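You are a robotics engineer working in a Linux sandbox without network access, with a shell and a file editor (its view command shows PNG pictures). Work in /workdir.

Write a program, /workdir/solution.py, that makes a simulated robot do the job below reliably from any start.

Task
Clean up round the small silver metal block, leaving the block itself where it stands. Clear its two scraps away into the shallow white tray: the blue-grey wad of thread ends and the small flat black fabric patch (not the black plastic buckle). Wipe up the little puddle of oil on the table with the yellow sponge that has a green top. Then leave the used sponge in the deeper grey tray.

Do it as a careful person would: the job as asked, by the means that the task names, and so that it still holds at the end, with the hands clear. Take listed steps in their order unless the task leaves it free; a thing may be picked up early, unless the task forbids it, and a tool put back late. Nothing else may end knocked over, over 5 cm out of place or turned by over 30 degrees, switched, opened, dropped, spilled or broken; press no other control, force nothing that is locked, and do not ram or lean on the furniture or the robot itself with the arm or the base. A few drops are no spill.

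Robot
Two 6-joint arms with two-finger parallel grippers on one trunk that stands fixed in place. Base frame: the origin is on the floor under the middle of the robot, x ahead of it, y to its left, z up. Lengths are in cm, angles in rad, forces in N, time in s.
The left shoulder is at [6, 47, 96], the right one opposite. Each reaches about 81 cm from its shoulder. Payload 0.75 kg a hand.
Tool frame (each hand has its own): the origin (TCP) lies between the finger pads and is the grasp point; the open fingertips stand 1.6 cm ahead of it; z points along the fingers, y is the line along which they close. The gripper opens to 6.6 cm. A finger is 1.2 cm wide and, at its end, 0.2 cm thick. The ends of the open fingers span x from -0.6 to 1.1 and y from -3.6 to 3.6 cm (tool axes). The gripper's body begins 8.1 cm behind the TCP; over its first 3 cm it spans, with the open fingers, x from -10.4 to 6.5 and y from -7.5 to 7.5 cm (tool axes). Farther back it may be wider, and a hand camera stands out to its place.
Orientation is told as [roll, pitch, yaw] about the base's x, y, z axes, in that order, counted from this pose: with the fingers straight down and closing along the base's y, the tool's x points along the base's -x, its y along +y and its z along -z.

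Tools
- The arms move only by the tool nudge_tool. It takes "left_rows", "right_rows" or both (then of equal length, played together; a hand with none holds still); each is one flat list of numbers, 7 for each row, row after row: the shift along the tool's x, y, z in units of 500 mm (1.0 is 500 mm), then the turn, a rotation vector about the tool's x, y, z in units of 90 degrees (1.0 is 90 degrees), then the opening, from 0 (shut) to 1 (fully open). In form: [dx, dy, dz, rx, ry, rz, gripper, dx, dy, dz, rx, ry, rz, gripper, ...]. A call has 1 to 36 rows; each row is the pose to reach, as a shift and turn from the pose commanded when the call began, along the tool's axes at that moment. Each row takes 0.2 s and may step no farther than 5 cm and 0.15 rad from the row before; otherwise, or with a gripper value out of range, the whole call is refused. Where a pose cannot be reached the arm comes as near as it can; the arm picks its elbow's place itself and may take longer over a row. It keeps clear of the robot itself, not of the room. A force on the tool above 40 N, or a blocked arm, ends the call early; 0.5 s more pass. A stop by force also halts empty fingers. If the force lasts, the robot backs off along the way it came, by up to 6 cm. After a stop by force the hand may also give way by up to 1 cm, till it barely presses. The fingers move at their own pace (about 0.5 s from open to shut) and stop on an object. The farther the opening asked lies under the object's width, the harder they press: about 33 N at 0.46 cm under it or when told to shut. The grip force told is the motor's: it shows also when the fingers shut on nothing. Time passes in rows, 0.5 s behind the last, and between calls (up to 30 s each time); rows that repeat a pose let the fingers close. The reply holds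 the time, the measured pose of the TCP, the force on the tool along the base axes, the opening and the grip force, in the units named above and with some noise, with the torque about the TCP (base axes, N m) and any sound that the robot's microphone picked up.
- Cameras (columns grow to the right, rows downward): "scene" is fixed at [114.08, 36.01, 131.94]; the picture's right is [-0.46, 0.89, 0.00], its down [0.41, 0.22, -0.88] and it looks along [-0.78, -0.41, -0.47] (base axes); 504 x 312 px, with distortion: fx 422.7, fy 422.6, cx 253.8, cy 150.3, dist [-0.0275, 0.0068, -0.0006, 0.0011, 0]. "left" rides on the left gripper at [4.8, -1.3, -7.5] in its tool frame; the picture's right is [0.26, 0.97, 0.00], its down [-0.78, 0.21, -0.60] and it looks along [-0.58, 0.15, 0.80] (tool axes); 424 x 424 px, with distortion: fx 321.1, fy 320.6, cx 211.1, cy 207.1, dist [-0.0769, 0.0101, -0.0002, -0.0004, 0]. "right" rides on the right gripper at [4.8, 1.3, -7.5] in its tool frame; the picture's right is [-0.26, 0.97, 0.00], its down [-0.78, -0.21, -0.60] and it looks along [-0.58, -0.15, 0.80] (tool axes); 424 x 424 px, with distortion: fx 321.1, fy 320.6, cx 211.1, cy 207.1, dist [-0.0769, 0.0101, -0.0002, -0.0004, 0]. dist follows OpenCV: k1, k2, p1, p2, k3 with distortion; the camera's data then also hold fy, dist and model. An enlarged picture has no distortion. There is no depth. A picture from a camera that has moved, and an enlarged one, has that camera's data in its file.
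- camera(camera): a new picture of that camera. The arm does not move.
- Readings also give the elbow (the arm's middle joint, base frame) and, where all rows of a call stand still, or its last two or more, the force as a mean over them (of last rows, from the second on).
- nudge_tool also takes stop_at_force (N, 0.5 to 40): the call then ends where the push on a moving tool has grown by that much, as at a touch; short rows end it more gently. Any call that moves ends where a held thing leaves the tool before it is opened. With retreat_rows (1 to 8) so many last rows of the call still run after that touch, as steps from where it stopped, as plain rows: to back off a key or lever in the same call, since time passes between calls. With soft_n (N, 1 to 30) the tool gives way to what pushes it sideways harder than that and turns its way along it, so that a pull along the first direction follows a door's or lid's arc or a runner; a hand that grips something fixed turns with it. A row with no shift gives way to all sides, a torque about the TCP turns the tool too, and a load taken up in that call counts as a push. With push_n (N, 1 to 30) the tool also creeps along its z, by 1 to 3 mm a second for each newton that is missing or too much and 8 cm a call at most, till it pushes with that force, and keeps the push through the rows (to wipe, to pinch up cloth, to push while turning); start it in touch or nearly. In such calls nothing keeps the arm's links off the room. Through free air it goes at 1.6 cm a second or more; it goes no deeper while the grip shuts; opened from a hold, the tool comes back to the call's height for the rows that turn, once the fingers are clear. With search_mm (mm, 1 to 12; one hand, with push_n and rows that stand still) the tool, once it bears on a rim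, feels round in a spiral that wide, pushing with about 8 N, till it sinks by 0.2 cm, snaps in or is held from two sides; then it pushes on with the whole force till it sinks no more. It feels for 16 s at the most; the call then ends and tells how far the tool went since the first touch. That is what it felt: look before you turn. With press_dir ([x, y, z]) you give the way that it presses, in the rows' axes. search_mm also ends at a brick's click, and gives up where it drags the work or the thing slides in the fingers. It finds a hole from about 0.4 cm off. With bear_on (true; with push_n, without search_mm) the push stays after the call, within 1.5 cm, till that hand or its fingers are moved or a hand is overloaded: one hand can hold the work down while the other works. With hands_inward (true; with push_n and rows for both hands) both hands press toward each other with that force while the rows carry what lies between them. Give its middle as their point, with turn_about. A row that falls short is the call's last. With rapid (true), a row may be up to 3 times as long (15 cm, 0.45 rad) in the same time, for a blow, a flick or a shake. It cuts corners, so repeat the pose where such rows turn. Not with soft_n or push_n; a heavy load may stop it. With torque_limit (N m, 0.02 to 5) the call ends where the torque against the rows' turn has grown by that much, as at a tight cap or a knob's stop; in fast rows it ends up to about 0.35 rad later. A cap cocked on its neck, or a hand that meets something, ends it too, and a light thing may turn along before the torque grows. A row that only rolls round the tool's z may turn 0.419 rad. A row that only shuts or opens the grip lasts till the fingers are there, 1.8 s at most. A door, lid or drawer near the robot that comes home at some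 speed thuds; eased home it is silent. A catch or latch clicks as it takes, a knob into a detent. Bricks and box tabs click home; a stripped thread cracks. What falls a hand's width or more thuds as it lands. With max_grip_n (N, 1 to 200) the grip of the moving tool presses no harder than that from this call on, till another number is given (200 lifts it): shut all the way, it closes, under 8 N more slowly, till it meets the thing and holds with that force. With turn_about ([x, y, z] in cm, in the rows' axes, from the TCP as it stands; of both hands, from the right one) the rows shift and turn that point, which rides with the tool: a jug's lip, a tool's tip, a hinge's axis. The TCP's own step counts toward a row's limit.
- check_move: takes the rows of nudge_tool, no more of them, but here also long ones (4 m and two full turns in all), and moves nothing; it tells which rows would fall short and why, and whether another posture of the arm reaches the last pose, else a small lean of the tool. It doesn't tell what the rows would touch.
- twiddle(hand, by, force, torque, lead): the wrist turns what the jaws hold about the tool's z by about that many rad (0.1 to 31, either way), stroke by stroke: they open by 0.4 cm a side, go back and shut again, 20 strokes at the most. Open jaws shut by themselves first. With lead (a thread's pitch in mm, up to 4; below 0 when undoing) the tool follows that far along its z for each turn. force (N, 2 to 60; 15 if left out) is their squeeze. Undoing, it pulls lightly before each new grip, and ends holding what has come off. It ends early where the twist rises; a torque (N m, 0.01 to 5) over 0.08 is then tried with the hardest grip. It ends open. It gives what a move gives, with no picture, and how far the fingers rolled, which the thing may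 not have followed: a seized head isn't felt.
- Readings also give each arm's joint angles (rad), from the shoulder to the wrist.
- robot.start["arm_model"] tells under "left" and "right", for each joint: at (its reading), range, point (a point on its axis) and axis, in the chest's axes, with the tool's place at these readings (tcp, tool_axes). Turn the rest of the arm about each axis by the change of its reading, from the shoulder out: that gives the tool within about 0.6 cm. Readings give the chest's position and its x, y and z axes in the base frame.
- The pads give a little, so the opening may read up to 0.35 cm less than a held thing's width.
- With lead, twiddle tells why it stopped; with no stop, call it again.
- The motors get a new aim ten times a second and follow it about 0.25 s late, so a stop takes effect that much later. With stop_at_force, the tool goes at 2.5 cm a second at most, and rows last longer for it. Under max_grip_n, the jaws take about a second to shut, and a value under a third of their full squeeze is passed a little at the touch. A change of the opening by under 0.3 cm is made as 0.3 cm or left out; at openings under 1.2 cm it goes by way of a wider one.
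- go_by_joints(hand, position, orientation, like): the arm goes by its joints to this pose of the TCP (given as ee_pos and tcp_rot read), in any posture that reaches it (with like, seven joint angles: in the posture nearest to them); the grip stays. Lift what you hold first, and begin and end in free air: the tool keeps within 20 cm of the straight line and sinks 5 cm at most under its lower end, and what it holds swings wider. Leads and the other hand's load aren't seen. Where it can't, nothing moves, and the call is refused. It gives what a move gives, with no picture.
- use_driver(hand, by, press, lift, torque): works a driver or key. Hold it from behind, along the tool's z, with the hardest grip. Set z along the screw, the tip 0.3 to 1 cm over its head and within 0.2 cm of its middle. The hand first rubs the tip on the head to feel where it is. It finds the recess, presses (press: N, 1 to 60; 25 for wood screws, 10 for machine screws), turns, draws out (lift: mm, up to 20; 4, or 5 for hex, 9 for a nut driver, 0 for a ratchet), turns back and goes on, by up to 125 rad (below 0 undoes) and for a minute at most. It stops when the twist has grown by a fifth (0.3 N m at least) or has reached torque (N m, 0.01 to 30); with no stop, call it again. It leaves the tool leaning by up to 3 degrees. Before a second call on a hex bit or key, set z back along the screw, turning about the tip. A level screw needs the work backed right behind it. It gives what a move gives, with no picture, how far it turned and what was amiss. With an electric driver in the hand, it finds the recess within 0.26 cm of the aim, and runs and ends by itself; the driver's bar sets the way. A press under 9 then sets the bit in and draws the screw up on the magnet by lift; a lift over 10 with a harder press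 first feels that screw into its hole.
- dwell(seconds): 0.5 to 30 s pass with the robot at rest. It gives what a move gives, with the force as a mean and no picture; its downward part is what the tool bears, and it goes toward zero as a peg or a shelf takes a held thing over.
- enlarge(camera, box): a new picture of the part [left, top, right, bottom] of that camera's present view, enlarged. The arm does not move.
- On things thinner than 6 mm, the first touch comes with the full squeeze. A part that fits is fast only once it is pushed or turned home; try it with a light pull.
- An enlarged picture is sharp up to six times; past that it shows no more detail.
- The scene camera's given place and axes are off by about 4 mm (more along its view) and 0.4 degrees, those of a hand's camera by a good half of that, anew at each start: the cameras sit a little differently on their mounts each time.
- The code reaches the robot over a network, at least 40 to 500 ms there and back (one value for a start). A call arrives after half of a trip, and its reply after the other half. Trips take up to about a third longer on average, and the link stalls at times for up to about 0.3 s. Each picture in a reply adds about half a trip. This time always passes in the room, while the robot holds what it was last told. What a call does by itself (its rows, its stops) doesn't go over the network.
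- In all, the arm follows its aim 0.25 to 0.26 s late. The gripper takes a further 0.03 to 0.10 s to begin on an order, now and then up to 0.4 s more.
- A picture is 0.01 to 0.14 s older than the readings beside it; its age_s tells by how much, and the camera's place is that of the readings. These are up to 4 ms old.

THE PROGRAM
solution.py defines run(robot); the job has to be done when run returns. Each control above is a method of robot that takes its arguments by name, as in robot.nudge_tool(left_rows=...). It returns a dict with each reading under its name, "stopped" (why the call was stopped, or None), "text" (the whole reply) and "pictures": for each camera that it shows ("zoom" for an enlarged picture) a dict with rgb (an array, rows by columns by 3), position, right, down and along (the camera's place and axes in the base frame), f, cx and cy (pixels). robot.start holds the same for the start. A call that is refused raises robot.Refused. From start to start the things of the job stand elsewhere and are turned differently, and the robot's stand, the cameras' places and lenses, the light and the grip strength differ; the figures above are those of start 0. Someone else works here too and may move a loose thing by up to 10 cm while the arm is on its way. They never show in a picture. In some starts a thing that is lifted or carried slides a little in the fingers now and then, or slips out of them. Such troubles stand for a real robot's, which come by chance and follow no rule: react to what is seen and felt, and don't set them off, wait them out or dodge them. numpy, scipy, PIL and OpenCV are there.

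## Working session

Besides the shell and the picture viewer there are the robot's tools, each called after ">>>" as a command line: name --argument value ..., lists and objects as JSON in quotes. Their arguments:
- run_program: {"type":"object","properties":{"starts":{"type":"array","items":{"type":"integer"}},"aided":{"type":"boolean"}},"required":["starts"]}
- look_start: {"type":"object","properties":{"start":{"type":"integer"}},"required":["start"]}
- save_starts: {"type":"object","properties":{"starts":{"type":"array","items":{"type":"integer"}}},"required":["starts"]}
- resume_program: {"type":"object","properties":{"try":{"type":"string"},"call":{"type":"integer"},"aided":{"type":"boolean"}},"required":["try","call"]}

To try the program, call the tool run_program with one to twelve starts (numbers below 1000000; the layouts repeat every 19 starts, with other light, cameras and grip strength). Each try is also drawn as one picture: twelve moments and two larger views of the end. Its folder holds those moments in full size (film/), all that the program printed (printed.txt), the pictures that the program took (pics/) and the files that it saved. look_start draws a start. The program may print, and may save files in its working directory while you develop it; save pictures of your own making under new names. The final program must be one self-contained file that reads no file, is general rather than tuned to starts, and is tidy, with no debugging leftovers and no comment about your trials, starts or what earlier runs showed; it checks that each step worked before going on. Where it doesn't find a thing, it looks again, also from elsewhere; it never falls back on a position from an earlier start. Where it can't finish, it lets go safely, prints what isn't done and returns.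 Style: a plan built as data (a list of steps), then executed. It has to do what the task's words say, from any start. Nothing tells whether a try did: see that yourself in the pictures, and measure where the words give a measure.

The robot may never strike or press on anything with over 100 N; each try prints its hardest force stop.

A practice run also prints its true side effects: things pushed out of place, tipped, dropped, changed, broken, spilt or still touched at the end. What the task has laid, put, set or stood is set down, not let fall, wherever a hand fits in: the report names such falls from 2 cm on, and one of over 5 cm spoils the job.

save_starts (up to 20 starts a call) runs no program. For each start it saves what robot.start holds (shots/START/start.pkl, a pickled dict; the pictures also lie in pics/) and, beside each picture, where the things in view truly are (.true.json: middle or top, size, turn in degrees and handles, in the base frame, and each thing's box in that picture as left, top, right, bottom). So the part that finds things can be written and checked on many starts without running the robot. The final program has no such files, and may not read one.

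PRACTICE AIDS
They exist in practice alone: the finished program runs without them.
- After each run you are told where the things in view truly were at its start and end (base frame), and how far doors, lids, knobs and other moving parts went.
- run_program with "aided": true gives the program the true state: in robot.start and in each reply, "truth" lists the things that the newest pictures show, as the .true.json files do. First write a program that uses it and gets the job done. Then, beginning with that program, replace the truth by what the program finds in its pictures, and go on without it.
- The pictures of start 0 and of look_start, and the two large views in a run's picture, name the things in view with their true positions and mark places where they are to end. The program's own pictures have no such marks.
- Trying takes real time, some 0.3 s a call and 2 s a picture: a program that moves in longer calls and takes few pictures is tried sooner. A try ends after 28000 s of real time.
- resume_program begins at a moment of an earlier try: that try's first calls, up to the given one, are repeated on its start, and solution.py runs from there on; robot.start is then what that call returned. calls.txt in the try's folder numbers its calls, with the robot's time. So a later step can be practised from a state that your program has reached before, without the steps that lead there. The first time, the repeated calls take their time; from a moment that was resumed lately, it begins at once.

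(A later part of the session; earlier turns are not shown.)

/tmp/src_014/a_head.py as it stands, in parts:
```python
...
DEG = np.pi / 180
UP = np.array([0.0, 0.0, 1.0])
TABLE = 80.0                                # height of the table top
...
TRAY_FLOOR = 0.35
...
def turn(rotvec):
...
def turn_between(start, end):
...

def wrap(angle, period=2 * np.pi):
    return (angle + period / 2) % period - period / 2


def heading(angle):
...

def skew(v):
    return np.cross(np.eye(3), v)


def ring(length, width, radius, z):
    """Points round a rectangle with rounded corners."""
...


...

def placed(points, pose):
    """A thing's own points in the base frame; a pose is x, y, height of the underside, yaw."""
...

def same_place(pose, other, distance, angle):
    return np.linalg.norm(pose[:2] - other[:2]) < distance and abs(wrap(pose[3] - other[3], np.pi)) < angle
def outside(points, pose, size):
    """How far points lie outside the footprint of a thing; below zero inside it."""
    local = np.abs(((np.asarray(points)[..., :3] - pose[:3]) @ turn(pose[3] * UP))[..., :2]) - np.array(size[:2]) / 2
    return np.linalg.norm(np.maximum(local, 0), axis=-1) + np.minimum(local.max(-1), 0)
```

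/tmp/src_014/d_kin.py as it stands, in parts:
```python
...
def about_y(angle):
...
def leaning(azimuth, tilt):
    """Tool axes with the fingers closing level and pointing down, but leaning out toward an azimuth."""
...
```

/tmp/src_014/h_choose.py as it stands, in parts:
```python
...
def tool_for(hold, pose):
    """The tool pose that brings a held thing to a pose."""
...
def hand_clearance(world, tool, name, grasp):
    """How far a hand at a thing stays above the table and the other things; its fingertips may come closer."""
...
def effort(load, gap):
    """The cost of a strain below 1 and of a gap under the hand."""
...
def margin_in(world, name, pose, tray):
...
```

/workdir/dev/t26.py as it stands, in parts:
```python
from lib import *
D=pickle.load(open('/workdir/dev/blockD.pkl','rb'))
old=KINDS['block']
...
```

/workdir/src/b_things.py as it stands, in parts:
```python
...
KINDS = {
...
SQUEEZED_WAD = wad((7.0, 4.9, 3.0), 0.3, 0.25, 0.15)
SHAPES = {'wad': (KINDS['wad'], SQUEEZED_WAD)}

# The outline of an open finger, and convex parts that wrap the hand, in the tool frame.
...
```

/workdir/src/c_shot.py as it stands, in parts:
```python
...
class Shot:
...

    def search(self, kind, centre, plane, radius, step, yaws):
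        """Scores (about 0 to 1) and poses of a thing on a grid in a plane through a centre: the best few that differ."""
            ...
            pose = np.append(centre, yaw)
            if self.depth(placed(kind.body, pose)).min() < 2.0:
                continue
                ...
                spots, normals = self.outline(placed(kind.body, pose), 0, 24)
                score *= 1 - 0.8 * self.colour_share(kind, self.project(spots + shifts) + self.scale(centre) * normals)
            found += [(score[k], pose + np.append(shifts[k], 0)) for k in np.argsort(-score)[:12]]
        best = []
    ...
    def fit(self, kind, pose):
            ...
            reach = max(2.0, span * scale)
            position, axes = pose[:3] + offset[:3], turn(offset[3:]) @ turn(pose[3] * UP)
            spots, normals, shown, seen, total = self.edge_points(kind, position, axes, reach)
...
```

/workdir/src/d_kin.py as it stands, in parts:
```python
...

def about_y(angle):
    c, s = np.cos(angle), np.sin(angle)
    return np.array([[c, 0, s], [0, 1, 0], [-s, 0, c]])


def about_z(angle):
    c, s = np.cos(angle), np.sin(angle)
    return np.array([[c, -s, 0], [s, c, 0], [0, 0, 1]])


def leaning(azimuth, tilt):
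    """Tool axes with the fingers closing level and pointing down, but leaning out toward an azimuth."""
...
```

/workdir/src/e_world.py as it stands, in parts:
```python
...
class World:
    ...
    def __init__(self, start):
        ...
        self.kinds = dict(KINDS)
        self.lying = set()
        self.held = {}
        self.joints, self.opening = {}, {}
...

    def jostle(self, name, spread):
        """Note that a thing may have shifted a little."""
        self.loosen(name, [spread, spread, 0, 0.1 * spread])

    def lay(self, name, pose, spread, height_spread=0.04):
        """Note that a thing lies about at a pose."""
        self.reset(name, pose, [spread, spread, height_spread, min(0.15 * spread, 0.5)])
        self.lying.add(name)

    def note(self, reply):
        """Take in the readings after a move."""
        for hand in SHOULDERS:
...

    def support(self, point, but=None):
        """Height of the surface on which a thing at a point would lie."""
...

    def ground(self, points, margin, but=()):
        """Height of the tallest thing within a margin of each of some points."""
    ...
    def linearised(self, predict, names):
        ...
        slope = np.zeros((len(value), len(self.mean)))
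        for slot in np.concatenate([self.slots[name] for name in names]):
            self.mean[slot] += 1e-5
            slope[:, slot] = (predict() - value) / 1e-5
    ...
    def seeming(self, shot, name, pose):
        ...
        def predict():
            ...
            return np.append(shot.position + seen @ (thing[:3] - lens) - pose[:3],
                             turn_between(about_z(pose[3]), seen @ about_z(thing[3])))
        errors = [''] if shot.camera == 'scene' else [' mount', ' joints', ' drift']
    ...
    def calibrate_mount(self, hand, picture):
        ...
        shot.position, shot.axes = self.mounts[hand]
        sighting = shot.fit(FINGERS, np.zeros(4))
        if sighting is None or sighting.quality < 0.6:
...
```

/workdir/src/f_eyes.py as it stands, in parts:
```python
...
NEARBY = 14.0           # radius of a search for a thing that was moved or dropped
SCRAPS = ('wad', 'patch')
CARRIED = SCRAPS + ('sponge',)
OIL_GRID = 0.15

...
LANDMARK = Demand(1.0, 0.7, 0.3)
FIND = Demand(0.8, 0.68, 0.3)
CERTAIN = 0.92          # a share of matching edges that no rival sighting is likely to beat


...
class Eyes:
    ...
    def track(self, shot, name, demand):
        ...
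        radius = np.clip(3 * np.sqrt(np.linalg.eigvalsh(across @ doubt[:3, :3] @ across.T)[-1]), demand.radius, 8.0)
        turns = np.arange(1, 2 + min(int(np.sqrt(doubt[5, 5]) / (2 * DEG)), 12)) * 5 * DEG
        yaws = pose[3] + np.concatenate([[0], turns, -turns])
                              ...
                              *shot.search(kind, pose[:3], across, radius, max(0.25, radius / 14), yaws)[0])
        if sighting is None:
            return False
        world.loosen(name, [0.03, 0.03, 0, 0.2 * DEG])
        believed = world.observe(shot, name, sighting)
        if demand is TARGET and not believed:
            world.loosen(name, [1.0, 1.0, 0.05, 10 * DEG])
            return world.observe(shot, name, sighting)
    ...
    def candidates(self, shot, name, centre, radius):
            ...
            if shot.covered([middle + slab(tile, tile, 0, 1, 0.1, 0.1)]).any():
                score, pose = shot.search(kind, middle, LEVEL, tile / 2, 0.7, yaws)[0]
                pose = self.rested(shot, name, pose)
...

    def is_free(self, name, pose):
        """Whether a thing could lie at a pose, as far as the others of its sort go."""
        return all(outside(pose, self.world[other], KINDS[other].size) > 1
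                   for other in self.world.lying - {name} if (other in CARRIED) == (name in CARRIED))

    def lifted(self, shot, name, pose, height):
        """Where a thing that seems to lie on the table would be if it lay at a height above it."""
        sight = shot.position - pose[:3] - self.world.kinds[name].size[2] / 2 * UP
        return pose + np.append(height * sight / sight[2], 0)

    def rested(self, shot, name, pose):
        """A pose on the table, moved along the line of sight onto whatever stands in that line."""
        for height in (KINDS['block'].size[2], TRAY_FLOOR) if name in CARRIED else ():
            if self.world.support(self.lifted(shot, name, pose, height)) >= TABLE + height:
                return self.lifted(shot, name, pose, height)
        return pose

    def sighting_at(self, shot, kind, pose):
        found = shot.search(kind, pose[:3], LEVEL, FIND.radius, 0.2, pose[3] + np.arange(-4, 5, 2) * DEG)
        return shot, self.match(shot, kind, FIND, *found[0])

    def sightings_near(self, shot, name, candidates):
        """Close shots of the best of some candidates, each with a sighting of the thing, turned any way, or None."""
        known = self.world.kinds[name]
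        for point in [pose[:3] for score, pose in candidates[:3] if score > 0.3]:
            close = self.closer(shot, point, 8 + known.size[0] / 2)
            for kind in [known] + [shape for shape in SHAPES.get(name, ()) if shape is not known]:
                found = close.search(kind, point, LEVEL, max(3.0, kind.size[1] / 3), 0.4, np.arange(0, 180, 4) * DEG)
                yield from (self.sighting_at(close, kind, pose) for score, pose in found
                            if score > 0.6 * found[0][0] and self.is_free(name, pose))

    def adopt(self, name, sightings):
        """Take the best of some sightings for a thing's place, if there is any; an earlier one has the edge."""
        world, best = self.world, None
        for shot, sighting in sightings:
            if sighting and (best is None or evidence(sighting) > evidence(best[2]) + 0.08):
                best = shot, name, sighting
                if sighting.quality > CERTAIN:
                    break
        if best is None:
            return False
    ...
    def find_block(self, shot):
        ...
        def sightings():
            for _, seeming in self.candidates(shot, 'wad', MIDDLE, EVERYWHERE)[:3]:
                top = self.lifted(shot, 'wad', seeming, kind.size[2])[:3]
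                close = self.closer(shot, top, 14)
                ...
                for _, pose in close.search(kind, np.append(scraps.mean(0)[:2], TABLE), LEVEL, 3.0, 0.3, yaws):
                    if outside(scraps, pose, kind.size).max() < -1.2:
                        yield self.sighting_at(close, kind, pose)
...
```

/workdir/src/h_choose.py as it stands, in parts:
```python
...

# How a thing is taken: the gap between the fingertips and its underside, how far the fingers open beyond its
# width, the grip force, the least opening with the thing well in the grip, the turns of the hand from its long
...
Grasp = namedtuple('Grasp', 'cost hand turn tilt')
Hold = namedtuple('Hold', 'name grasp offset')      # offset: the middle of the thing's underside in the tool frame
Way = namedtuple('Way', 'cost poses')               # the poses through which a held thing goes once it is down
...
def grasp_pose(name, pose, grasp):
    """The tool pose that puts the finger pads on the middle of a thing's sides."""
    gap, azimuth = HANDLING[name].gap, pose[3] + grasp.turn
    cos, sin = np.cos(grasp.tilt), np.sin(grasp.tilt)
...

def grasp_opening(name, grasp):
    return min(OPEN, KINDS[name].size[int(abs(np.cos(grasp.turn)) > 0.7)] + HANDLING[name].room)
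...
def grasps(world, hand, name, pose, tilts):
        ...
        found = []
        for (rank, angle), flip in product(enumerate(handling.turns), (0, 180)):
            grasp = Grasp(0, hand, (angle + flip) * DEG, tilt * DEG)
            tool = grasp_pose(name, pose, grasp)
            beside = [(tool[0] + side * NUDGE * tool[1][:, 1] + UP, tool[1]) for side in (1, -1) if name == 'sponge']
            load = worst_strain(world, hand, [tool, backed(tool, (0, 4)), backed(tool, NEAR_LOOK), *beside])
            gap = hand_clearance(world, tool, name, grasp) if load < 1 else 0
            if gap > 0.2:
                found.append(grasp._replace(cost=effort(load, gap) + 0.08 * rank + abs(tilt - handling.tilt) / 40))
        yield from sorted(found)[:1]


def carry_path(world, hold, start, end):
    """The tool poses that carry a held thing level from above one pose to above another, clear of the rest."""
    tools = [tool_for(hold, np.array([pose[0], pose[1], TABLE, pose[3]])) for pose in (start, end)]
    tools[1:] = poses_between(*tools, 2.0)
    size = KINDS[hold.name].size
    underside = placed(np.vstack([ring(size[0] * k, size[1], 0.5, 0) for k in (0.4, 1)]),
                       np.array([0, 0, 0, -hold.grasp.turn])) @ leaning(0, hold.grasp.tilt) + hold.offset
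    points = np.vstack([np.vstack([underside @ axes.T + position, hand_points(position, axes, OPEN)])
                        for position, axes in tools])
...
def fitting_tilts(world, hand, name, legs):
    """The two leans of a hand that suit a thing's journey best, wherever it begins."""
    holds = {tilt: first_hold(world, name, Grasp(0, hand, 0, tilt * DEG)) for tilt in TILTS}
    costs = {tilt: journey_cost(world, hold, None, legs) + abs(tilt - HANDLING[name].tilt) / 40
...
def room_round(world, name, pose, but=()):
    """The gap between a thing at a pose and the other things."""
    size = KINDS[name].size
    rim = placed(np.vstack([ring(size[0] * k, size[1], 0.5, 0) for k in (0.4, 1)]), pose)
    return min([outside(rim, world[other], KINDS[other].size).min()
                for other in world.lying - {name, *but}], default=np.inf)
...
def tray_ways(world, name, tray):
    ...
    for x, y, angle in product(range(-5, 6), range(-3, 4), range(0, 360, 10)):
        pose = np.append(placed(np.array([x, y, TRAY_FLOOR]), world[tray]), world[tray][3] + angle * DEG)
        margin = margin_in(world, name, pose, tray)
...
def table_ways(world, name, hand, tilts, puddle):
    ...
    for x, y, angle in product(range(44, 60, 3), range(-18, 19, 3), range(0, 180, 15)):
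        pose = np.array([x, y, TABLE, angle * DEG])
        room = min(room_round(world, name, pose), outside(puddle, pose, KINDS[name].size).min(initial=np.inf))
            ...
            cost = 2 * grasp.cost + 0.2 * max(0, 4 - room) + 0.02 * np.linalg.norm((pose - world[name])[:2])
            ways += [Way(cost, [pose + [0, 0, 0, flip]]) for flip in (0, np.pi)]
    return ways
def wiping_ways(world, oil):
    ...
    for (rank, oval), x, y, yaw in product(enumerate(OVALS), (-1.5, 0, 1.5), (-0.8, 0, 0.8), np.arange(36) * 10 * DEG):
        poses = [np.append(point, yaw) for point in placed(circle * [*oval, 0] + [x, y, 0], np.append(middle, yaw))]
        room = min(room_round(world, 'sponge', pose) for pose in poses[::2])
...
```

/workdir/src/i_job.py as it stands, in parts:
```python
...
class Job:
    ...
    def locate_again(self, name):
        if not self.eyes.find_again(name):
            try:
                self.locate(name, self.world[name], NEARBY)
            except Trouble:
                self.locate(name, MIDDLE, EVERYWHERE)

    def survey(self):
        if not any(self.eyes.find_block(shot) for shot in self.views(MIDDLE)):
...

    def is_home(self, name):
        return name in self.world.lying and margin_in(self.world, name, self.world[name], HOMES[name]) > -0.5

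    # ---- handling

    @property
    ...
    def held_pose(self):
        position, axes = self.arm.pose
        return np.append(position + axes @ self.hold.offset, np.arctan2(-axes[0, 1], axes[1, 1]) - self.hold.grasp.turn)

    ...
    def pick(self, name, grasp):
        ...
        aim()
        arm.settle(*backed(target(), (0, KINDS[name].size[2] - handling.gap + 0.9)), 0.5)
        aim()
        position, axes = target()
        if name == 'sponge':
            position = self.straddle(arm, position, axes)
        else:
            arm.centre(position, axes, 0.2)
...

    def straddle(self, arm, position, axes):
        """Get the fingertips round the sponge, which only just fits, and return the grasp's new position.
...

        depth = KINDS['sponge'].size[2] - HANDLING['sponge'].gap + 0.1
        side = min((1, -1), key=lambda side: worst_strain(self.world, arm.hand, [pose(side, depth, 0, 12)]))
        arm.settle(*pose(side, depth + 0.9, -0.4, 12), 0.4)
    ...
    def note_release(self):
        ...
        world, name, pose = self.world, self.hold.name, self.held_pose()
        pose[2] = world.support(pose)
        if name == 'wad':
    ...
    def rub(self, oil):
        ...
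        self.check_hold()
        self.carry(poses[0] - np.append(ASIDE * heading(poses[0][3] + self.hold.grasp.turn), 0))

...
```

```bash
cd /workdir; rm -rf /tmp/src_016; cp -r src /tmp/src_016; cat > /tmp/e.py <<'E'
import sys; sys.path.insert(0,'/workdir/dev')
from ed import *
# ---- geometry
sub('src/d_kin.py','''def about_y(angle):
    c, s = np.cos(angle), np.sin(angle)
    return np.array([[c, 0, s], [0, 1, 0], [-s, 0, c]])


def about_z(angle):
    c, s = np.cos(angle), np.sin(angle)
    return np.array([[c, -s, 0], [s, c, 0], [0, 0, 1]])


''','')
sub('src/a_head.py','''def wrap(angle''','''def about_y(angle):
    c, s = np.cos(angle), np.sin(angle)
    return np.array([[c, 0, s], [0, 1, 0], [-s, 0, c]])


def about_z(angle):
    c, s = np.cos(angle), np.sin(angle)
    return np.array([[c, -s, 0], [s, c, 0], [0, 0, 1]])


def wrap(angle''')
between('src/a_head.py',"def skew(v):","def ring(","")
between('src/a_head.py',"def placed(","def same_place(",'''def pose_at(position, yaw=0.0, lean=(0.0, 0.0)):
    """The pose of a thing: the middle of its underside, its yaw and the level rotation vector by which it leans."""
    return np.array([*position, yaw, *lean])


def shifted(pose, shift):
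    return pose_at(pose[:3] + shift, pose[3], pose[4:])


def lean_of(pose):
    return turn([*pose[4:], 0]) if pose[4:].any() else np.eye(3)


def attitude(pose):
    return lean_of(pose) @ about_z(pose[3])


def placed(points, pose):
    """A thing's own points in the base frame."""
    return points @ attitude(pose).T + pose[:3]


''')
sub('src/a_head.py',"""    local = np.abs(((np.asarray(points)[..., :3] - pose[:3]) @ turn(pose[3] * UP))[..., :2]) - np.array(size[:2]) / 2""",
"""    local = np.abs((points[..., :2] - pose[:2]) @ about_z(pose[3])[:2, :2]) - np.array(size[:2]) / 2""")
# ---- shot
between('src/c_shot.py',"    def search(self","            if self.depth(placed(kind.body, pose))",'''    def search(self, kind, centre, plane, radius, step, turns):
        """The best few scores (about 0 to 1) and poses of a thing, shifted in a plane and turned from a centre pose."""
        line = np.arange(-round(radius / step), round(radius / step) + 1) * step
        shifts = np.stack(np.meshgrid(line, line), -1).reshape(-1, 1, 2) @ plane
        scale = self.scale(centre[:3])
        gap = float(np.clip(0.4 * step * scale, 1.2, 8.0))
        found = [(0.0, centre)]
        for pose in (pose_at(centre[:3], centre[3] + angle, centre[4:]) for angle in turns):
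''')
sub('src/c_shot.py',"self.project(spots + shifts) + self.scale(centre) * normals)","self.project(spots + shifts) + scale * normals)")
sub('src/c_shot.py',"pose + np.append(shifts[k], 0))","shifted(pose, shifts[k, 0]))")
sub('src/c_shot.py',"turn(offset[3:]) @ turn(pose[3] * UP)","turn(offset[3:]) @ attitude(pose)")
# ---- world
sub('src/e_world.py',"        self.lying = set()\n","        self.lying, self.touched = set(), set()\n")
between('src/e_world.py',"    def jostle(self","    def note(self",'''    def jostle(self, name, spread):
        """Note that a thing may have shifted a little."""
        self.loosen(name, [spread, spread, 0, 0.1 * spread, 0, 0])

    def lay(self, name, pose, spread):
        """Note that a thing lies about at a pose."""
        height, lean = (0.3, 6 * DEG) if pose[4:].any() else (0.04, 0)
        self.reset(name, pose, [spread, spread, height, min(0.15 * spread, 0.5), lean, lean])
        self.lying.add(name)

''')
between('src/e_world.py',"    def support(self","    def ground(self",'''    def support(self, name, point):
        """Height of the surface on which a thing at a point would lie."""
        heights = [self[other][2] + (TRAY_FLOOR if 'tray' in other else KINDS[other].size[2])
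                   for other in self.lying & BEARERS.get(name, set())
                   if outside(point, self[other], KINDS[other].size) < 0]
        return max(heights, default=TABLE)

    def touch(self, point):
        """Note that fingers are at work at a point."""
        for name in self.lying - {'block'}:
            if outside(point, self[name], KINDS[name].size) < 5:
                self.jostle(name, 0.6)

''')
sub('src/e_world.py',"turn_between(about_z(pose[3]), seen @ about_z(thing[3]))","turn_between(attitude(pose), seen @ attitude(thing))")
sub('src/e_world.py',"shot.fit(FINGERS, np.zeros(4))","shot.fit(FINGERS, pose_at(np.zeros(3)))")
sub('src/e_world.py',"""        for slot in np.concatenate([self.slots[name] for name in names]):
""","""        slots = np.concatenate([self.slots[name] for name in names])
        for slot in slots[self.covariance[slots, slots] > 0]:
""")
sub('src/b_things.py',"SHAPES = {'wad': (KINDS['wad'], SQUEEZED_WAD)}\n","""SHAPES = {'wad': (KINDS['wad'], SQUEEZED_WAD)}      # what a thing may look like once the fingers have been at it
SCRAPS = ('wad', 'patch')
STANDING = {'block', 'white tray', 'grey tray'}
BEARERS = {'wad': STANDING, 'patch': STANDING | {'wad'}, 'sponge': STANDING}    # what a loose thing may lie on
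""")
# ---- eyes
sub('src/f_eyes.py',"""SCRAPS = ('wad', 'patch')
CARRIED = SCRAPS + ('sponge',)
""","""LEANS = [size * DEG * heading(angle)[:2] for size in (16, 32) for angle in np.arange(0, 360, 45) * DEG]
""")
between('src/f_eyes.py',"        turns = np.arange(1, 2","        if sighting is None:",'''        count = 1 + min(int(np.sqrt(doubt[5, 5]) / (2 * DEG)), 12)
        found = shot.search(kind, pose, across, radius, max(0.25, radius / 14), np.arange(-count, count + 1) * 5 * DEG)
        sighting = self.match(shot, kind, demand, *found[0])
''')
sub('src/f_eyes.py',"world.loosen(name, [0.03, 0.03, 0, 0.2 * DEG])","world.jostle(name, 0.03)")
sub('src/f_eyes.py',"world.loosen(name, [1.0, 1.0, 0.05, 10 * DEG])","world.loosen(name, [1.0, 1.0, 0.05, 10 * DEG, 0, 0])")
sub('src/f_eyes.py',"shot.search(kind, middle, LEVEL, tile / 2, 0.7, yaws)[0]","shot.search(kind, pose_at(middle), LEVEL, tile / 2, 0.7, yaws)[0]")
between('src/f_eyes.py',"    def is_free(self","    def adopt(self",'''    def is_free(self, name, pose):
        """Whether a thing could lie at a pose, as far as the others of its sort go."""
        world = self.world
        return all(outside(pose, world[other], KINDS[other].size) > 1 or abs(pose[2] - world[other][2]) > 2.5
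                   for other in world.lying - {name} if (other in STANDING) == (name in STANDING))

    @staticmethod
    def lifted(shot, name, pose, height):
        """Where a thing that seems to have a pose would be if its underside were at a height."""
        sight = shot.position - pose[:3] - KINDS[name].size[2] / 2 * UP
        return shifted(pose, (height - pose[2]) * sight / sight[2])

    def rested(self, shot, name, pose):
        """A pose on the table, moved along the line of sight onto whatever stands in that line."""
        world = self.world
        for height in sorted((world.support(name, world[other]) for other in world.lying), reverse=True):
            if world.support(name, self.lifted(shot, name, pose, height)) >= height:
                return self.lifted(shot, name, pose, height)
        return pose

    def propped(self, shot, name, pose):
        """A leaning pose, moved along the line of sight until its lowest corner rests on the table or in a tray."""
        corner = min(placed(self.world.kinds[name].body, pose), key=lambda point: point[2])
        return self.lifted(shot, name, pose, min(self.world.support(name, corner), TABLE + TRAY_FLOOR)
                           + pose[2] - corner[2])

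    def sighting_at(self, shot, kind, pose):
        found = shot.search(kind, pose, LEVEL, FIND.radius, 0.2, np.arange(-4, 5, 2) * DEG)
        return shot, self.match(shot, kind, FIND, *found[0])

    def leaning_sightings(self, shot, name, pose):
        """Sightings of a thing that leans on something near a pose."""
        kind, yaws = self.world.kinds[name], np.arange(0, 180, 10) * DEG
        found = [shot.search(kind, self.propped(shot, name, pose_at(pose[:3], 0, lean)), LEVEL, 2.8, 0.4, yaws)[0]
                 for lean in LEANS]
        for score, pose in sorted(found, key=lambda place: -place[0])[:4]:
            for _ in range(4):
                if sighting := shot.fit(kind, pose):
                    axes = turn(sighting.offset[3:]) @ attitude(pose)
                    lean = np.cross(UP, axes[:, 2])[:2] / np.sinc(np.arccos(min(axes[2, 2], 1)) / np.pi)
                    yaw = turn_between(np.eye(3), turn([*-lean, 0]) @ axes)[2]
                    pose = self.propped(shot, name, pose_at(pose[:3] + sighting.offset[:3], yaw, lean))
            if np.linalg.norm(pose[4:]) > 8 * DEG:
                yield shot, self.match(shot, kind, LEANING, score, pose)

    def sightings_near(self, shot, name, candidates):
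        """Close shots of the best of some candidates, each with a sighting of the thing, turned any way, or None."""
        known, touched = self.world.kinds[name], name in self.world.touched
        for centre in [pose for score, pose in candidates[:3] if score > 0.3]:
            close = self.closer(shot, centre, 8 + known.size[0] / 2)
            for kind in [known] + [shape for shape in SHAPES.get(name, ()) if touched and shape is not known]:
                found = close.search(kind, centre, LEVEL, max(3.0, kind.size[1] / 3), 0.4, np.arange(0, 180, 4) * DEG)
                yield from (self.sighting_at(close, kind, pose) for score, pose in found
                            if score > 0.6 * found[0][0] and self.is_free(name, pose))
            if touched:
                yield from self.leaning_sightings(close, name, centre)

''')
sub('src/f_eyes.py',"FIND = Demand(0.8, 0.68, 0.3)\n","FIND = Demand(0.8, 0.68, 0.3)\nLEANING = Demand(0.8, 0.8, 0.5)\n")
between('src/f_eyes.py',"                top = self.lifted(shot, 'wad'","                    if outside(scraps",'''                top = self.lifted(shot, 'wad', seeming, TABLE + kind.size[2])
                close = self.closer(shot, top, 14)
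                scraps = np.array([close.search(KINDS[name], top, LEVEL, 9.0, 0.5, np.arange(0, 180, 10) * DEG)[0][1]
                                   for name in SCRAPS])
                under = pose_at([*scraps.mean(0)[:2], TABLE], np.arctan2(*(scraps[0] - scraps[1])[1::-1]))
                for _, pose in close.search(kind, under, LEVEL, 3.0, 0.3, np.arange(-48, 49, 3) * DEG):
''')
# ---- choose
between('src/h_choose.py',"# How a thing is taken","Hold = namedtuple",'''# How a thing is taken: the gaps between the fingertips and its underside and the turns of the hand from its long
# side, the better first; the best tilt of the hand; how far the fingers open beyond its width; the grip force; and
# the least opening with the thing well in the grip.
Handling = namedtuple('Handling', 'gaps turns tilt room force least_width')
HANDLING = {
    'wad': Handling((0.9, 1.6), (0, 10, -10, 20, -20, 30, -30), 35, 1.6, 10, 0.8),
    'patch': Handling((0.0,), (0, 5, -5, 90, 85, 95), 20, 1.4, 8, 2.8),
    'sponge': Handling((1.0, 1.6), (0,), 45, 0.1, 9, 2.9),
}
Grasp = namedtuple('Grasp', 'cost hand turn tilt gap')
''')
between('src/h_choose.py',"    gap, azimuth = HANDLING","def grasp_opening",'''    azimuth, cos, sin = pose[3] + grasp.turn, np.cos(grasp.tilt), np.sin(grasp.tilt)
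    height = grasp.gap + 1.6 * cos + 1.1 * sin
    ahead = min((height - 0.4 * sin - (grasp.gap + KINDS[name].size[2]) / 2) / cos, 1.5) * sin - 0.4 * cos
    lean = lean_of(pose)
    return pose[:3] + lean @ (height * UP - ahead * heading(azimuth)), lean @ tilted(azimuth, grasp.tilt)


''')
sub('src/h_choose.py',"""        for (rank, angle), flip in product(enumerate(handling.turns), (0, 180)):
            grasp = Grasp(0, hand, (angle + flip) * DEG, tilt * DEG)
""","""        for gap, (rank, angle), flip in product(handling.gaps, enumerate(handling.turns), (0, 180)):
            cost = 0.08 * rank + abs(tilt - handling.tilt) / 40 + 4 * (gap - handling.gaps[0])
            grasp = Grasp(cost, hand, (angle + flip) * DEG, tilt * DEG, gap)
""")
sub('src/h_choose.py',"""            gap = hand_clearance(world, tool, name, grasp) if load < 1 else 0
            if gap > 0.2:
                found.append(grasp._replace(cost=effort(load, gap) + 0.08 * rank + abs(tilt - handling.tilt) / 40))
""","""            clearance = hand_clearance(world, tool, name, grasp) if load < 1 else 0
            if clearance > 0.2:
                found.append(grasp._replace(cost=cost + effort(load, clearance) + 2 * abs(tool[1][2, 1])))
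""")
sub('src/h_choose.py',"tool_for(hold, np.array([pose[0], pose[1], TABLE, pose[3]]))","tool_for(hold, pose_at([*pose[:2], TABLE], pose[3]))")
sub('src/h_choose.py',"""    underside = placed(np.vstack([ring(size[0] * k, size[1], 0.5, 0) for k in (0.4, 1)]),
                       np.array([0, 0, 0, -hold.grasp.turn])) @ leaning(0, hold.grasp.tilt) + hold.offset
""","""    underside = footprint(hold.name) @ tilted(hold.grasp.turn, hold.grasp.tilt) + hold.offset
""")
sub('src/h_choose.py',"    size = KINDS[hold.name].size\n","")
sub('src/h_choose.py',"def carry_path(",'''def footprint(name):
    """Points round the underside of a thing."""
    length, width, _ = KINDS[name].size
    return np.vstack([ring(length * share, width, 0.5, 0) for share in (0.4, 1)])


def carry_path(''')
sub('src/h_choose.py',"""    size = KINDS[name].size
    rim = placed(np.vstack([ring(size[0] * k, size[1], 0.5, 0) for k in (0.4, 1)]), pose)
""","""    rim = placed(footprint(name), pose)
""")
sub('src/h_choose.py',"""    size = KINDS[name].size
    return -outside(placed(ring(size[0], size[1], 0.5, 0), pose), world[tray]""","""    return -outside(placed(footprint(name), pose), world[tray]""")
sub('src/h_choose.py',"Grasp(0, hand, 0, tilt * DEG))","Grasp(0, hand, 0, tilt * DEG, HANDLING[name].gaps[0]))")
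sub('src/h_choose.py',"pose = np.append(placed(np.array([x, y, TRAY_FLOOR]), world[tray]), world","pose = pose_at(placed(np.array([x, y, TRAY_FLOOR]), world[tray]), world")
sub('src/h_choose.py',"pose = np.array([x, y, TABLE, angle * DEG])","pose = pose_at([x, y, TABLE], angle * DEG)")
sub('src/h_choose.py',"[pose + [0, 0, 0, flip]]","[pose_at(pose[:3], pose[3] + flip)]")
sub('src/h_choose.py',"poses = [np.append(point, yaw) for point in placed(circle * [*oval, 0] + [x, y, 0], np.append(middle, yaw))]","poses = [pose_at(point, yaw) for point in placed(circle * [*oval, 0] + [x, y, 0], pose_at(middle, yaw))]")
# ---- job
between('src/i_job.py',"        if not self.eyes.find_again(name):","    def survey(",'''        if not self.eyes.find_again(name):
            self.locate(name, self.world[name], NEARBY)

''')
sub('src/i_job.py',"return np.append(position + axes @ self.hold.offset, np.arctan2","return pose_at(position + axes @ self.hold.offset, np.arctan2")
sub('src/i_job.py',"KINDS[name].size[2] - handling.gap + 0.9","KINDS[name].size[2] - grasp.gap + 0.9")
sub('src/i_job.py',"""        if name == 'sponge':
            position = self.straddle(arm, position, axes)
""","""        world.touched.add(name)
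        if name == 'sponge':
            position = self.straddle(arm, position, axes, KINDS[name].size[2] - grasp.gap + 0.1)
""")
sub('src/i_job.py',"    def straddle(self, arm, position, axes):","    def straddle(self, arm, position, axes, depth):")
sub('src/i_job.py',"        depth = KINDS['sponge'].size[2] - HANDLING['sponge'].gap + 0.1\n","")
sub('src/i_job.py',"pose[2] = world.support(pose)","pose[2] = world.support(name, pose)")
sub('src/i_job.py',"poses[0] - np.append(ASIDE * heading(poses[0][3] + self.hold.grasp.turn), 0)","shifted(poses[0], -ASIDE * heading(poses[0][3] + self.hold.grasp.turn))")
between('src/i_job.py',"    def is_home(self","    # ---- handling",'''    def is_home(self, name):
        pose = self.world[name]
        return name in self.world.lying and margin_in(self.world, name, pose, HOMES[name]) > -0.5 and pose[2] < TABLE + 2

''')
E
python3 /tmp/e.py && sed -i 's/\bleaning(/tilted(/g' src/*.py && grep -n -i 'lean' src/d_kin.py src/h_choose.py src/i_job.py | cut -c1-170
```

```text
src/d_kin.py:8:    """Tool axes with the fingers closing level and pointing down, but leaning out toward an azimuth."""
src/h_choose.py:29:    lean = lean_of(pose)
src/h_choose.py:30:    return pose[:3] + lean @ (height * UP - ahead * heading(azimuth)), lean @ tilted(azimuth, grasp.tilt)
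src/h_choose.py:77:    """The best way in which a hand can take a thing at a pose, for each lean that has one."""
src/h_choose.py:152:    """The two leans of a hand that suit a thing's journey best, wherever it begins."""
src/h_choose.py:185:    """Places on the bare, dry table from which a hand can take a thing at one of some leans."""
```

```bash
cd /workdir; ls; ls src dev; wc -l src/*.py; cat src/a_head.py src/b_things.py
```

```text
dev
pics
runs
shots
solution.py
src
start0
dev:
D.pkl
base.py
blockD.pkl
build.sh
e1.py
e2.py
e3.py
ed.py
ends.py
err_003_start0.pkl
err_003_start7.pkl
ex_slip.py
ex_sponge.py
ex_survey.py
fit0.py
geo.py
lib.py
mkset.py
q.py
sheet.py
t1.py
t10.py
t11.py
t12.py
t13.py
t14.py
t15.py
t16.py
t17.py
t18.py
t19.py
t2.py
t20.py
t21.py
t22.py
t23.py
t24.py
t25.py
t26.py
t27.py
t28.py
t29.py
t3.py
t30.py
t31.py
t31b.py
t32.py
t33.py
t34.py
t35.py
t36.py
t37.py
t38.py
t39.py
t4.py
t5.py
t6.py
t7.py
t8.py
t9.py
wrap.py
x1.py
x2.py
x3.py

src:
a_head.py
b_things.py
c_shot.py
d_kin.py
e_world.py
f_eyes.py
g_arm.py
h_choose.py
i_job.py
  113 src/a_head.py
   84 src/b_things.py
  212 src/c_shot.py
   58 src/d_kin.py
  185 src/e_world.py
  232 src/f_eyes.py
  153 src/g_arm.py
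  208 src/h_choose.py
  352 src/i_job.py
 1597 total
"""Clear two scraps off a metal block, wipe up a puddle of oil and put the sponge away.

The things are found by fitting their outlines in the pictures.  One Kalman filter holds their places
together with the errors of the cameras and of the arms' readings, so that every look through a hand's
camera also tells where that hand truly is.  Lengths are in cm and angles in rad, in the base frame.
"""
from collections import namedtuple
from contextlib import suppress
from itertools import product

import cv2
import numpy as np
from scipy.spatial.transform import Rotation

DEG = np.pi / 180
UP = np.array([0.0, 0.0, 1.0])
TABLE = 80.0                                # height of the table top
WORK_AREA = ((38.0, 82.0), (-52.0, 48.0))   # the part of it that is searched, in x and y
TRAY_FLOOR = 0.35
OPEN = 6.6                                  # widest opening of a gripper


class Trouble(Exception):
    """A step did not work out."""


class Overload(Trouble):
    """A move ended at the force limit."""


class Slip(Trouble):
    """A move ended because a held thing left the fingers."""


# ---------------------------------------------------------------- geometry

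def turn(rotvec):
    return Rotation.from_rotvec(rotvec).as_matrix()


def turn_between(start, end):
    return Rotation.from_matrix(end @ start.T).as_rotvec()


def about_y(angle):
    c, s = np.cos(angle), np.sin(angle)
    return np.array([[c, 0, s], [0, 1, 0], [-s, 0, c]])


def about_z(angle):
    c, s = np.cos(angle), np.sin(angle)
    return np.array([[c, -s, 0], [s, c, 0], [0, 0, 1]])


def wrap(angle, period=2 * np.pi):
    return (angle + period / 2) % period - period / 2


def heading(angle):
    return np.array([np.cos(angle), np.sin(angle), 0.0])


def ring(length, width, radius, z):
    """Points round a rectangle with rounded corners."""
    points = []
    for k, (sx, sy) in enumerate([(1, 1), (-1, 1), (-1, -1), (1, -1)]):
        for angle in np.linspace(k, k + 1, 5) * np.pi / 2:
            points.append([sx * (length / 2 - radius), sy * (width / 2 - radius), z] + radius * heading(angle))
    return np.array(points)


def slab(length, width, bottom, top, radius, bevel):
    """Points on a box with rounded corners and edges."""
    rings = []
    for angle in np.linspace(0, np.pi / 2, 5):
        inset, rise = bevel * (1 - np.cos(angle)), bevel * (1 - np.sin(angle))
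        rings += [ring(length - 2 * inset, width - 2 * inset, max(radius - inset, 0.01), z)
                  for z in (bottom + rise, top - rise)]
    return np.vstack(rings)


def pose_at(position, yaw=0.0, lean=(0.0, 0.0)):
    """The pose of a thing: the middle of its underside, its yaw and the level rotation vector by which it leans."""
    return np.array([*position, yaw, *lean])


def shifted(pose, shift):
    return pose_at(pose[:3] + shift, pose[3], pose[4:])


def lean_of(pose):
    return turn([*pose[4:], 0]) if pose[4:].any() else np.eye(3)


def attitude(pose):
    return lean_of(pose) @ about_z(pose[3])


def placed(points, pose):
    """A thing's own points in the base frame."""
    return points @ attitude(pose).T + pose[:3]


def same_place(pose, other, distance, angle):
    return np.linalg.norm(pose[:2] - other[:2]) < distance and abs(wrap(pose[3] - other[3], np.pi)) < angle


def outside(points, pose, size):
    """How far points lie outside the footprint of a thing; below zero inside it."""
    local = np.abs((points[..., :2] - pose[:2]) @ about_z(pose[3])[:2, :2]) - np.array(size[:2]) / 2
    return np.linalg.norm(np.maximum(local, 0), axis=-1) + np.minimum(local.max(-1), 0)


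# ---------------------------------------------------------------- how the things look

# Ranges of log brightness, log red/green and log blue/green, each counted from the table's.
COLOURS = {
    'white': ((-0.35, 0.50), (0.01, 0.08), (-0.16, -0.05)),
    'grey': ((-0.90, -0.12), (-0.02, 0.03), (-0.07, 0.00)),
    'silver': ((-0.60, 0.25), (-0.02, 0.05), (-0.10, -0.01)),
    'black': ((-4.00, -1.00), (-0.05, 0.06), (-0.12, 0.03)),
    'blue': ((-1.50, -0.30), (-0.07, 0.01), (0.07, 0.30)),
    'shaded blue': ((-2.60, -0.30), (-0.07, 0.02), (0.07, 0.30)),
    'green': ((-1.60, -0.10), (-0.70, -0.14), (-0.70, -0.14)),
    'yellow': ((-1.30, -0.10), (0.05, 0.25), (-1.30, -0.42)),
    'oil': ((-0.55, -0.02), (-0.04, 0.05), (-0.36, -0.12)),
}
COLOUR_SLACK = (0.1, 0.02, 0.02)
PALE = ('white', 'grey', 'silver')

# An edge is the outline of some points, inside which a mix of red, green and blue is higher than outside.
# Its side is +1 where only the part facing the camera shows, -1 for the far part and 0 for all of it.
# With a lining, it counts only where that colour ends at it, so shadows and reflections do not.
# A kind of thing has its colour at some spots, may be hidden by some colours and things, and strays from
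# its edges by its slack.
Edge = namedtuple('Edge', 'points mix side lining', defaults=[None])
Kind = namedtuple('Kind', 'size body edges colour spots hidden_by slack')
BRIGHT, DARK, DULL = (1.5, 1.0, 0.0), (-1.5, -1.0, 0.0), (2.0, 0.0, -3.2)
WARM, COOL = (7.0, 0.0, -7.0), (-9.0, 0.0, 8.6)
STRONG = ('black', 'blue', 'green', 'yellow')


def solid(size, radius, bevel, mix, colour, hidden_by, slack):
    body = slab(size[0], size[1], 0, size[2], radius, bevel)
    spots = ring(size[0] * 0.6, size[1] * 0.6, size[1] * 0.25, size[2])
    return Kind(size, body, [Edge(body, mix, 0)], colour, spots, hidden_by, slack)


def tray(size, mix, colour):
    kind = solid(size, 1.0, 0.2, mix, colour, STRONG + ('block',), 0.12)
    rim = [Edge(ring(size[0] - 0.15, size[1] - 0.15, 1.0, size[2] - 0.1), BRIGHT, 1),
           Edge(ring(size[0] - 0.7, size[1] - 0.7, 0.7, size[2] - 0.1), DARK, -1)]
    return kind._replace(edges=rim + kind.edges, spots=np.vstack([kind.spots, kind.spots * [1.5, 1.5, 1]]))


def wad(size, radius, bevel, slack):
    kind = solid(size, radius, bevel, COOL, 'blue', (), slack)
    return kind._replace(edges=[Edge(kind.body, COOL, 0, 'shaded blue')])


def sponge():
    kind = solid((9.5, 6.5, 3.2), 0.8, 0.2, (0.0, 2.0, -2.6), 'green', (), 0.05)
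    return kind._replace(edges=kind.edges + [Edge(slab(9.5, 6.5, 2.35, 3.2, 0.8, 0.2), (-2.6, 2.0, 0.0), 1)])


def block():
    kind = solid((12.0, 7.0, 2.2), 0.4, 0.3, WARM, 'silver', STRONG + ('white tray', 'grey tray'), 0.12)
    return kind._replace(edges=[Edge(ring(12.0, 7.0, 0.4, 2.0), WARM, 0), Edge(ring(11.85, 6.85, 0.4, 0.22), BRIGHT, 1)],
                         spots=ring(11, 6, 0.3, 2.2))


KINDS = {
    'sponge': sponge(),
    'block': block(),
    'white tray': tray((19.0, 15.0, 1.8), (8.0, 0.0, -6.5), 'white'),
    'grey tray': tray((16.0, 13.0, 3.5), DULL, 'grey'),
    'wad': wad((7.0, 5.0, 3.0), 1.5, 1.33, 0.08),
    'patch': solid((5.0, 4.0, 0.6), 0.2, 0.2, (-0.3, -0.3, -0.3), 'black', ('blue',), 0.04),
}
SPONGE_IN_TRAY = KINDS['sponge']._replace(edges=[Edge(KINDS['sponge'].edges[1].points, (-2.4, 2.6, -0.2), 0)])
SQUEEZED_WAD = wad((7.0, 4.9, 3.0), 0.3, 0.25, 0.15)
SHAPES = {'wad': (KINDS['wad'], SQUEEZED_WAD)}      # what a thing may look like once the fingers have been at it
SCRAPS = ('wad', 'patch')
STANDING = {'block', 'white tray', 'grey tray'}
BEARERS = {'wad': STANDING, 'patch': STANDING | {'wad'}, 'sponge': STANDING}    # what a loose thing may lie on

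# The outline of an open finger, and convex parts that wrap the hand, in the tool frame.
FINGER = np.array([(0.9, 3.31, 1.72), (-0.07, 3.26, 1.61), (2.42, 5.91, -5.22), (-2.24, 3.81, -4.99)])
FINGERS = Kind(None, FINGER, [Edge(FINGER * [1, side, 1], (-0.3, -0.3, -0.3), 0) for side in (1, -1)],
               'black', None, (), 0.03)
FINGER_COVER = np.array([(x, y, 1.9) for x in (-0.25, 1.1) for y in (3.15, 3.6)]
                        + [(x, y, -6.5) for x in (-3.0, 2.8) for y in (3.3, 7.0)])
HAND_COVER = np.array([(x, y, z) for x, y, z in
                       [(4, 8, -7), (4, -8, -7), (-3, 8, -7), (-3, -8, -7), (7, 3, -7), (7, -3, -7),
                        (-11, 3, -9), (-11, -3, -9), (5, 5, -23), (5, -5, -23), (-7, 5, -23), (-7, -5, -23)]], float)
```

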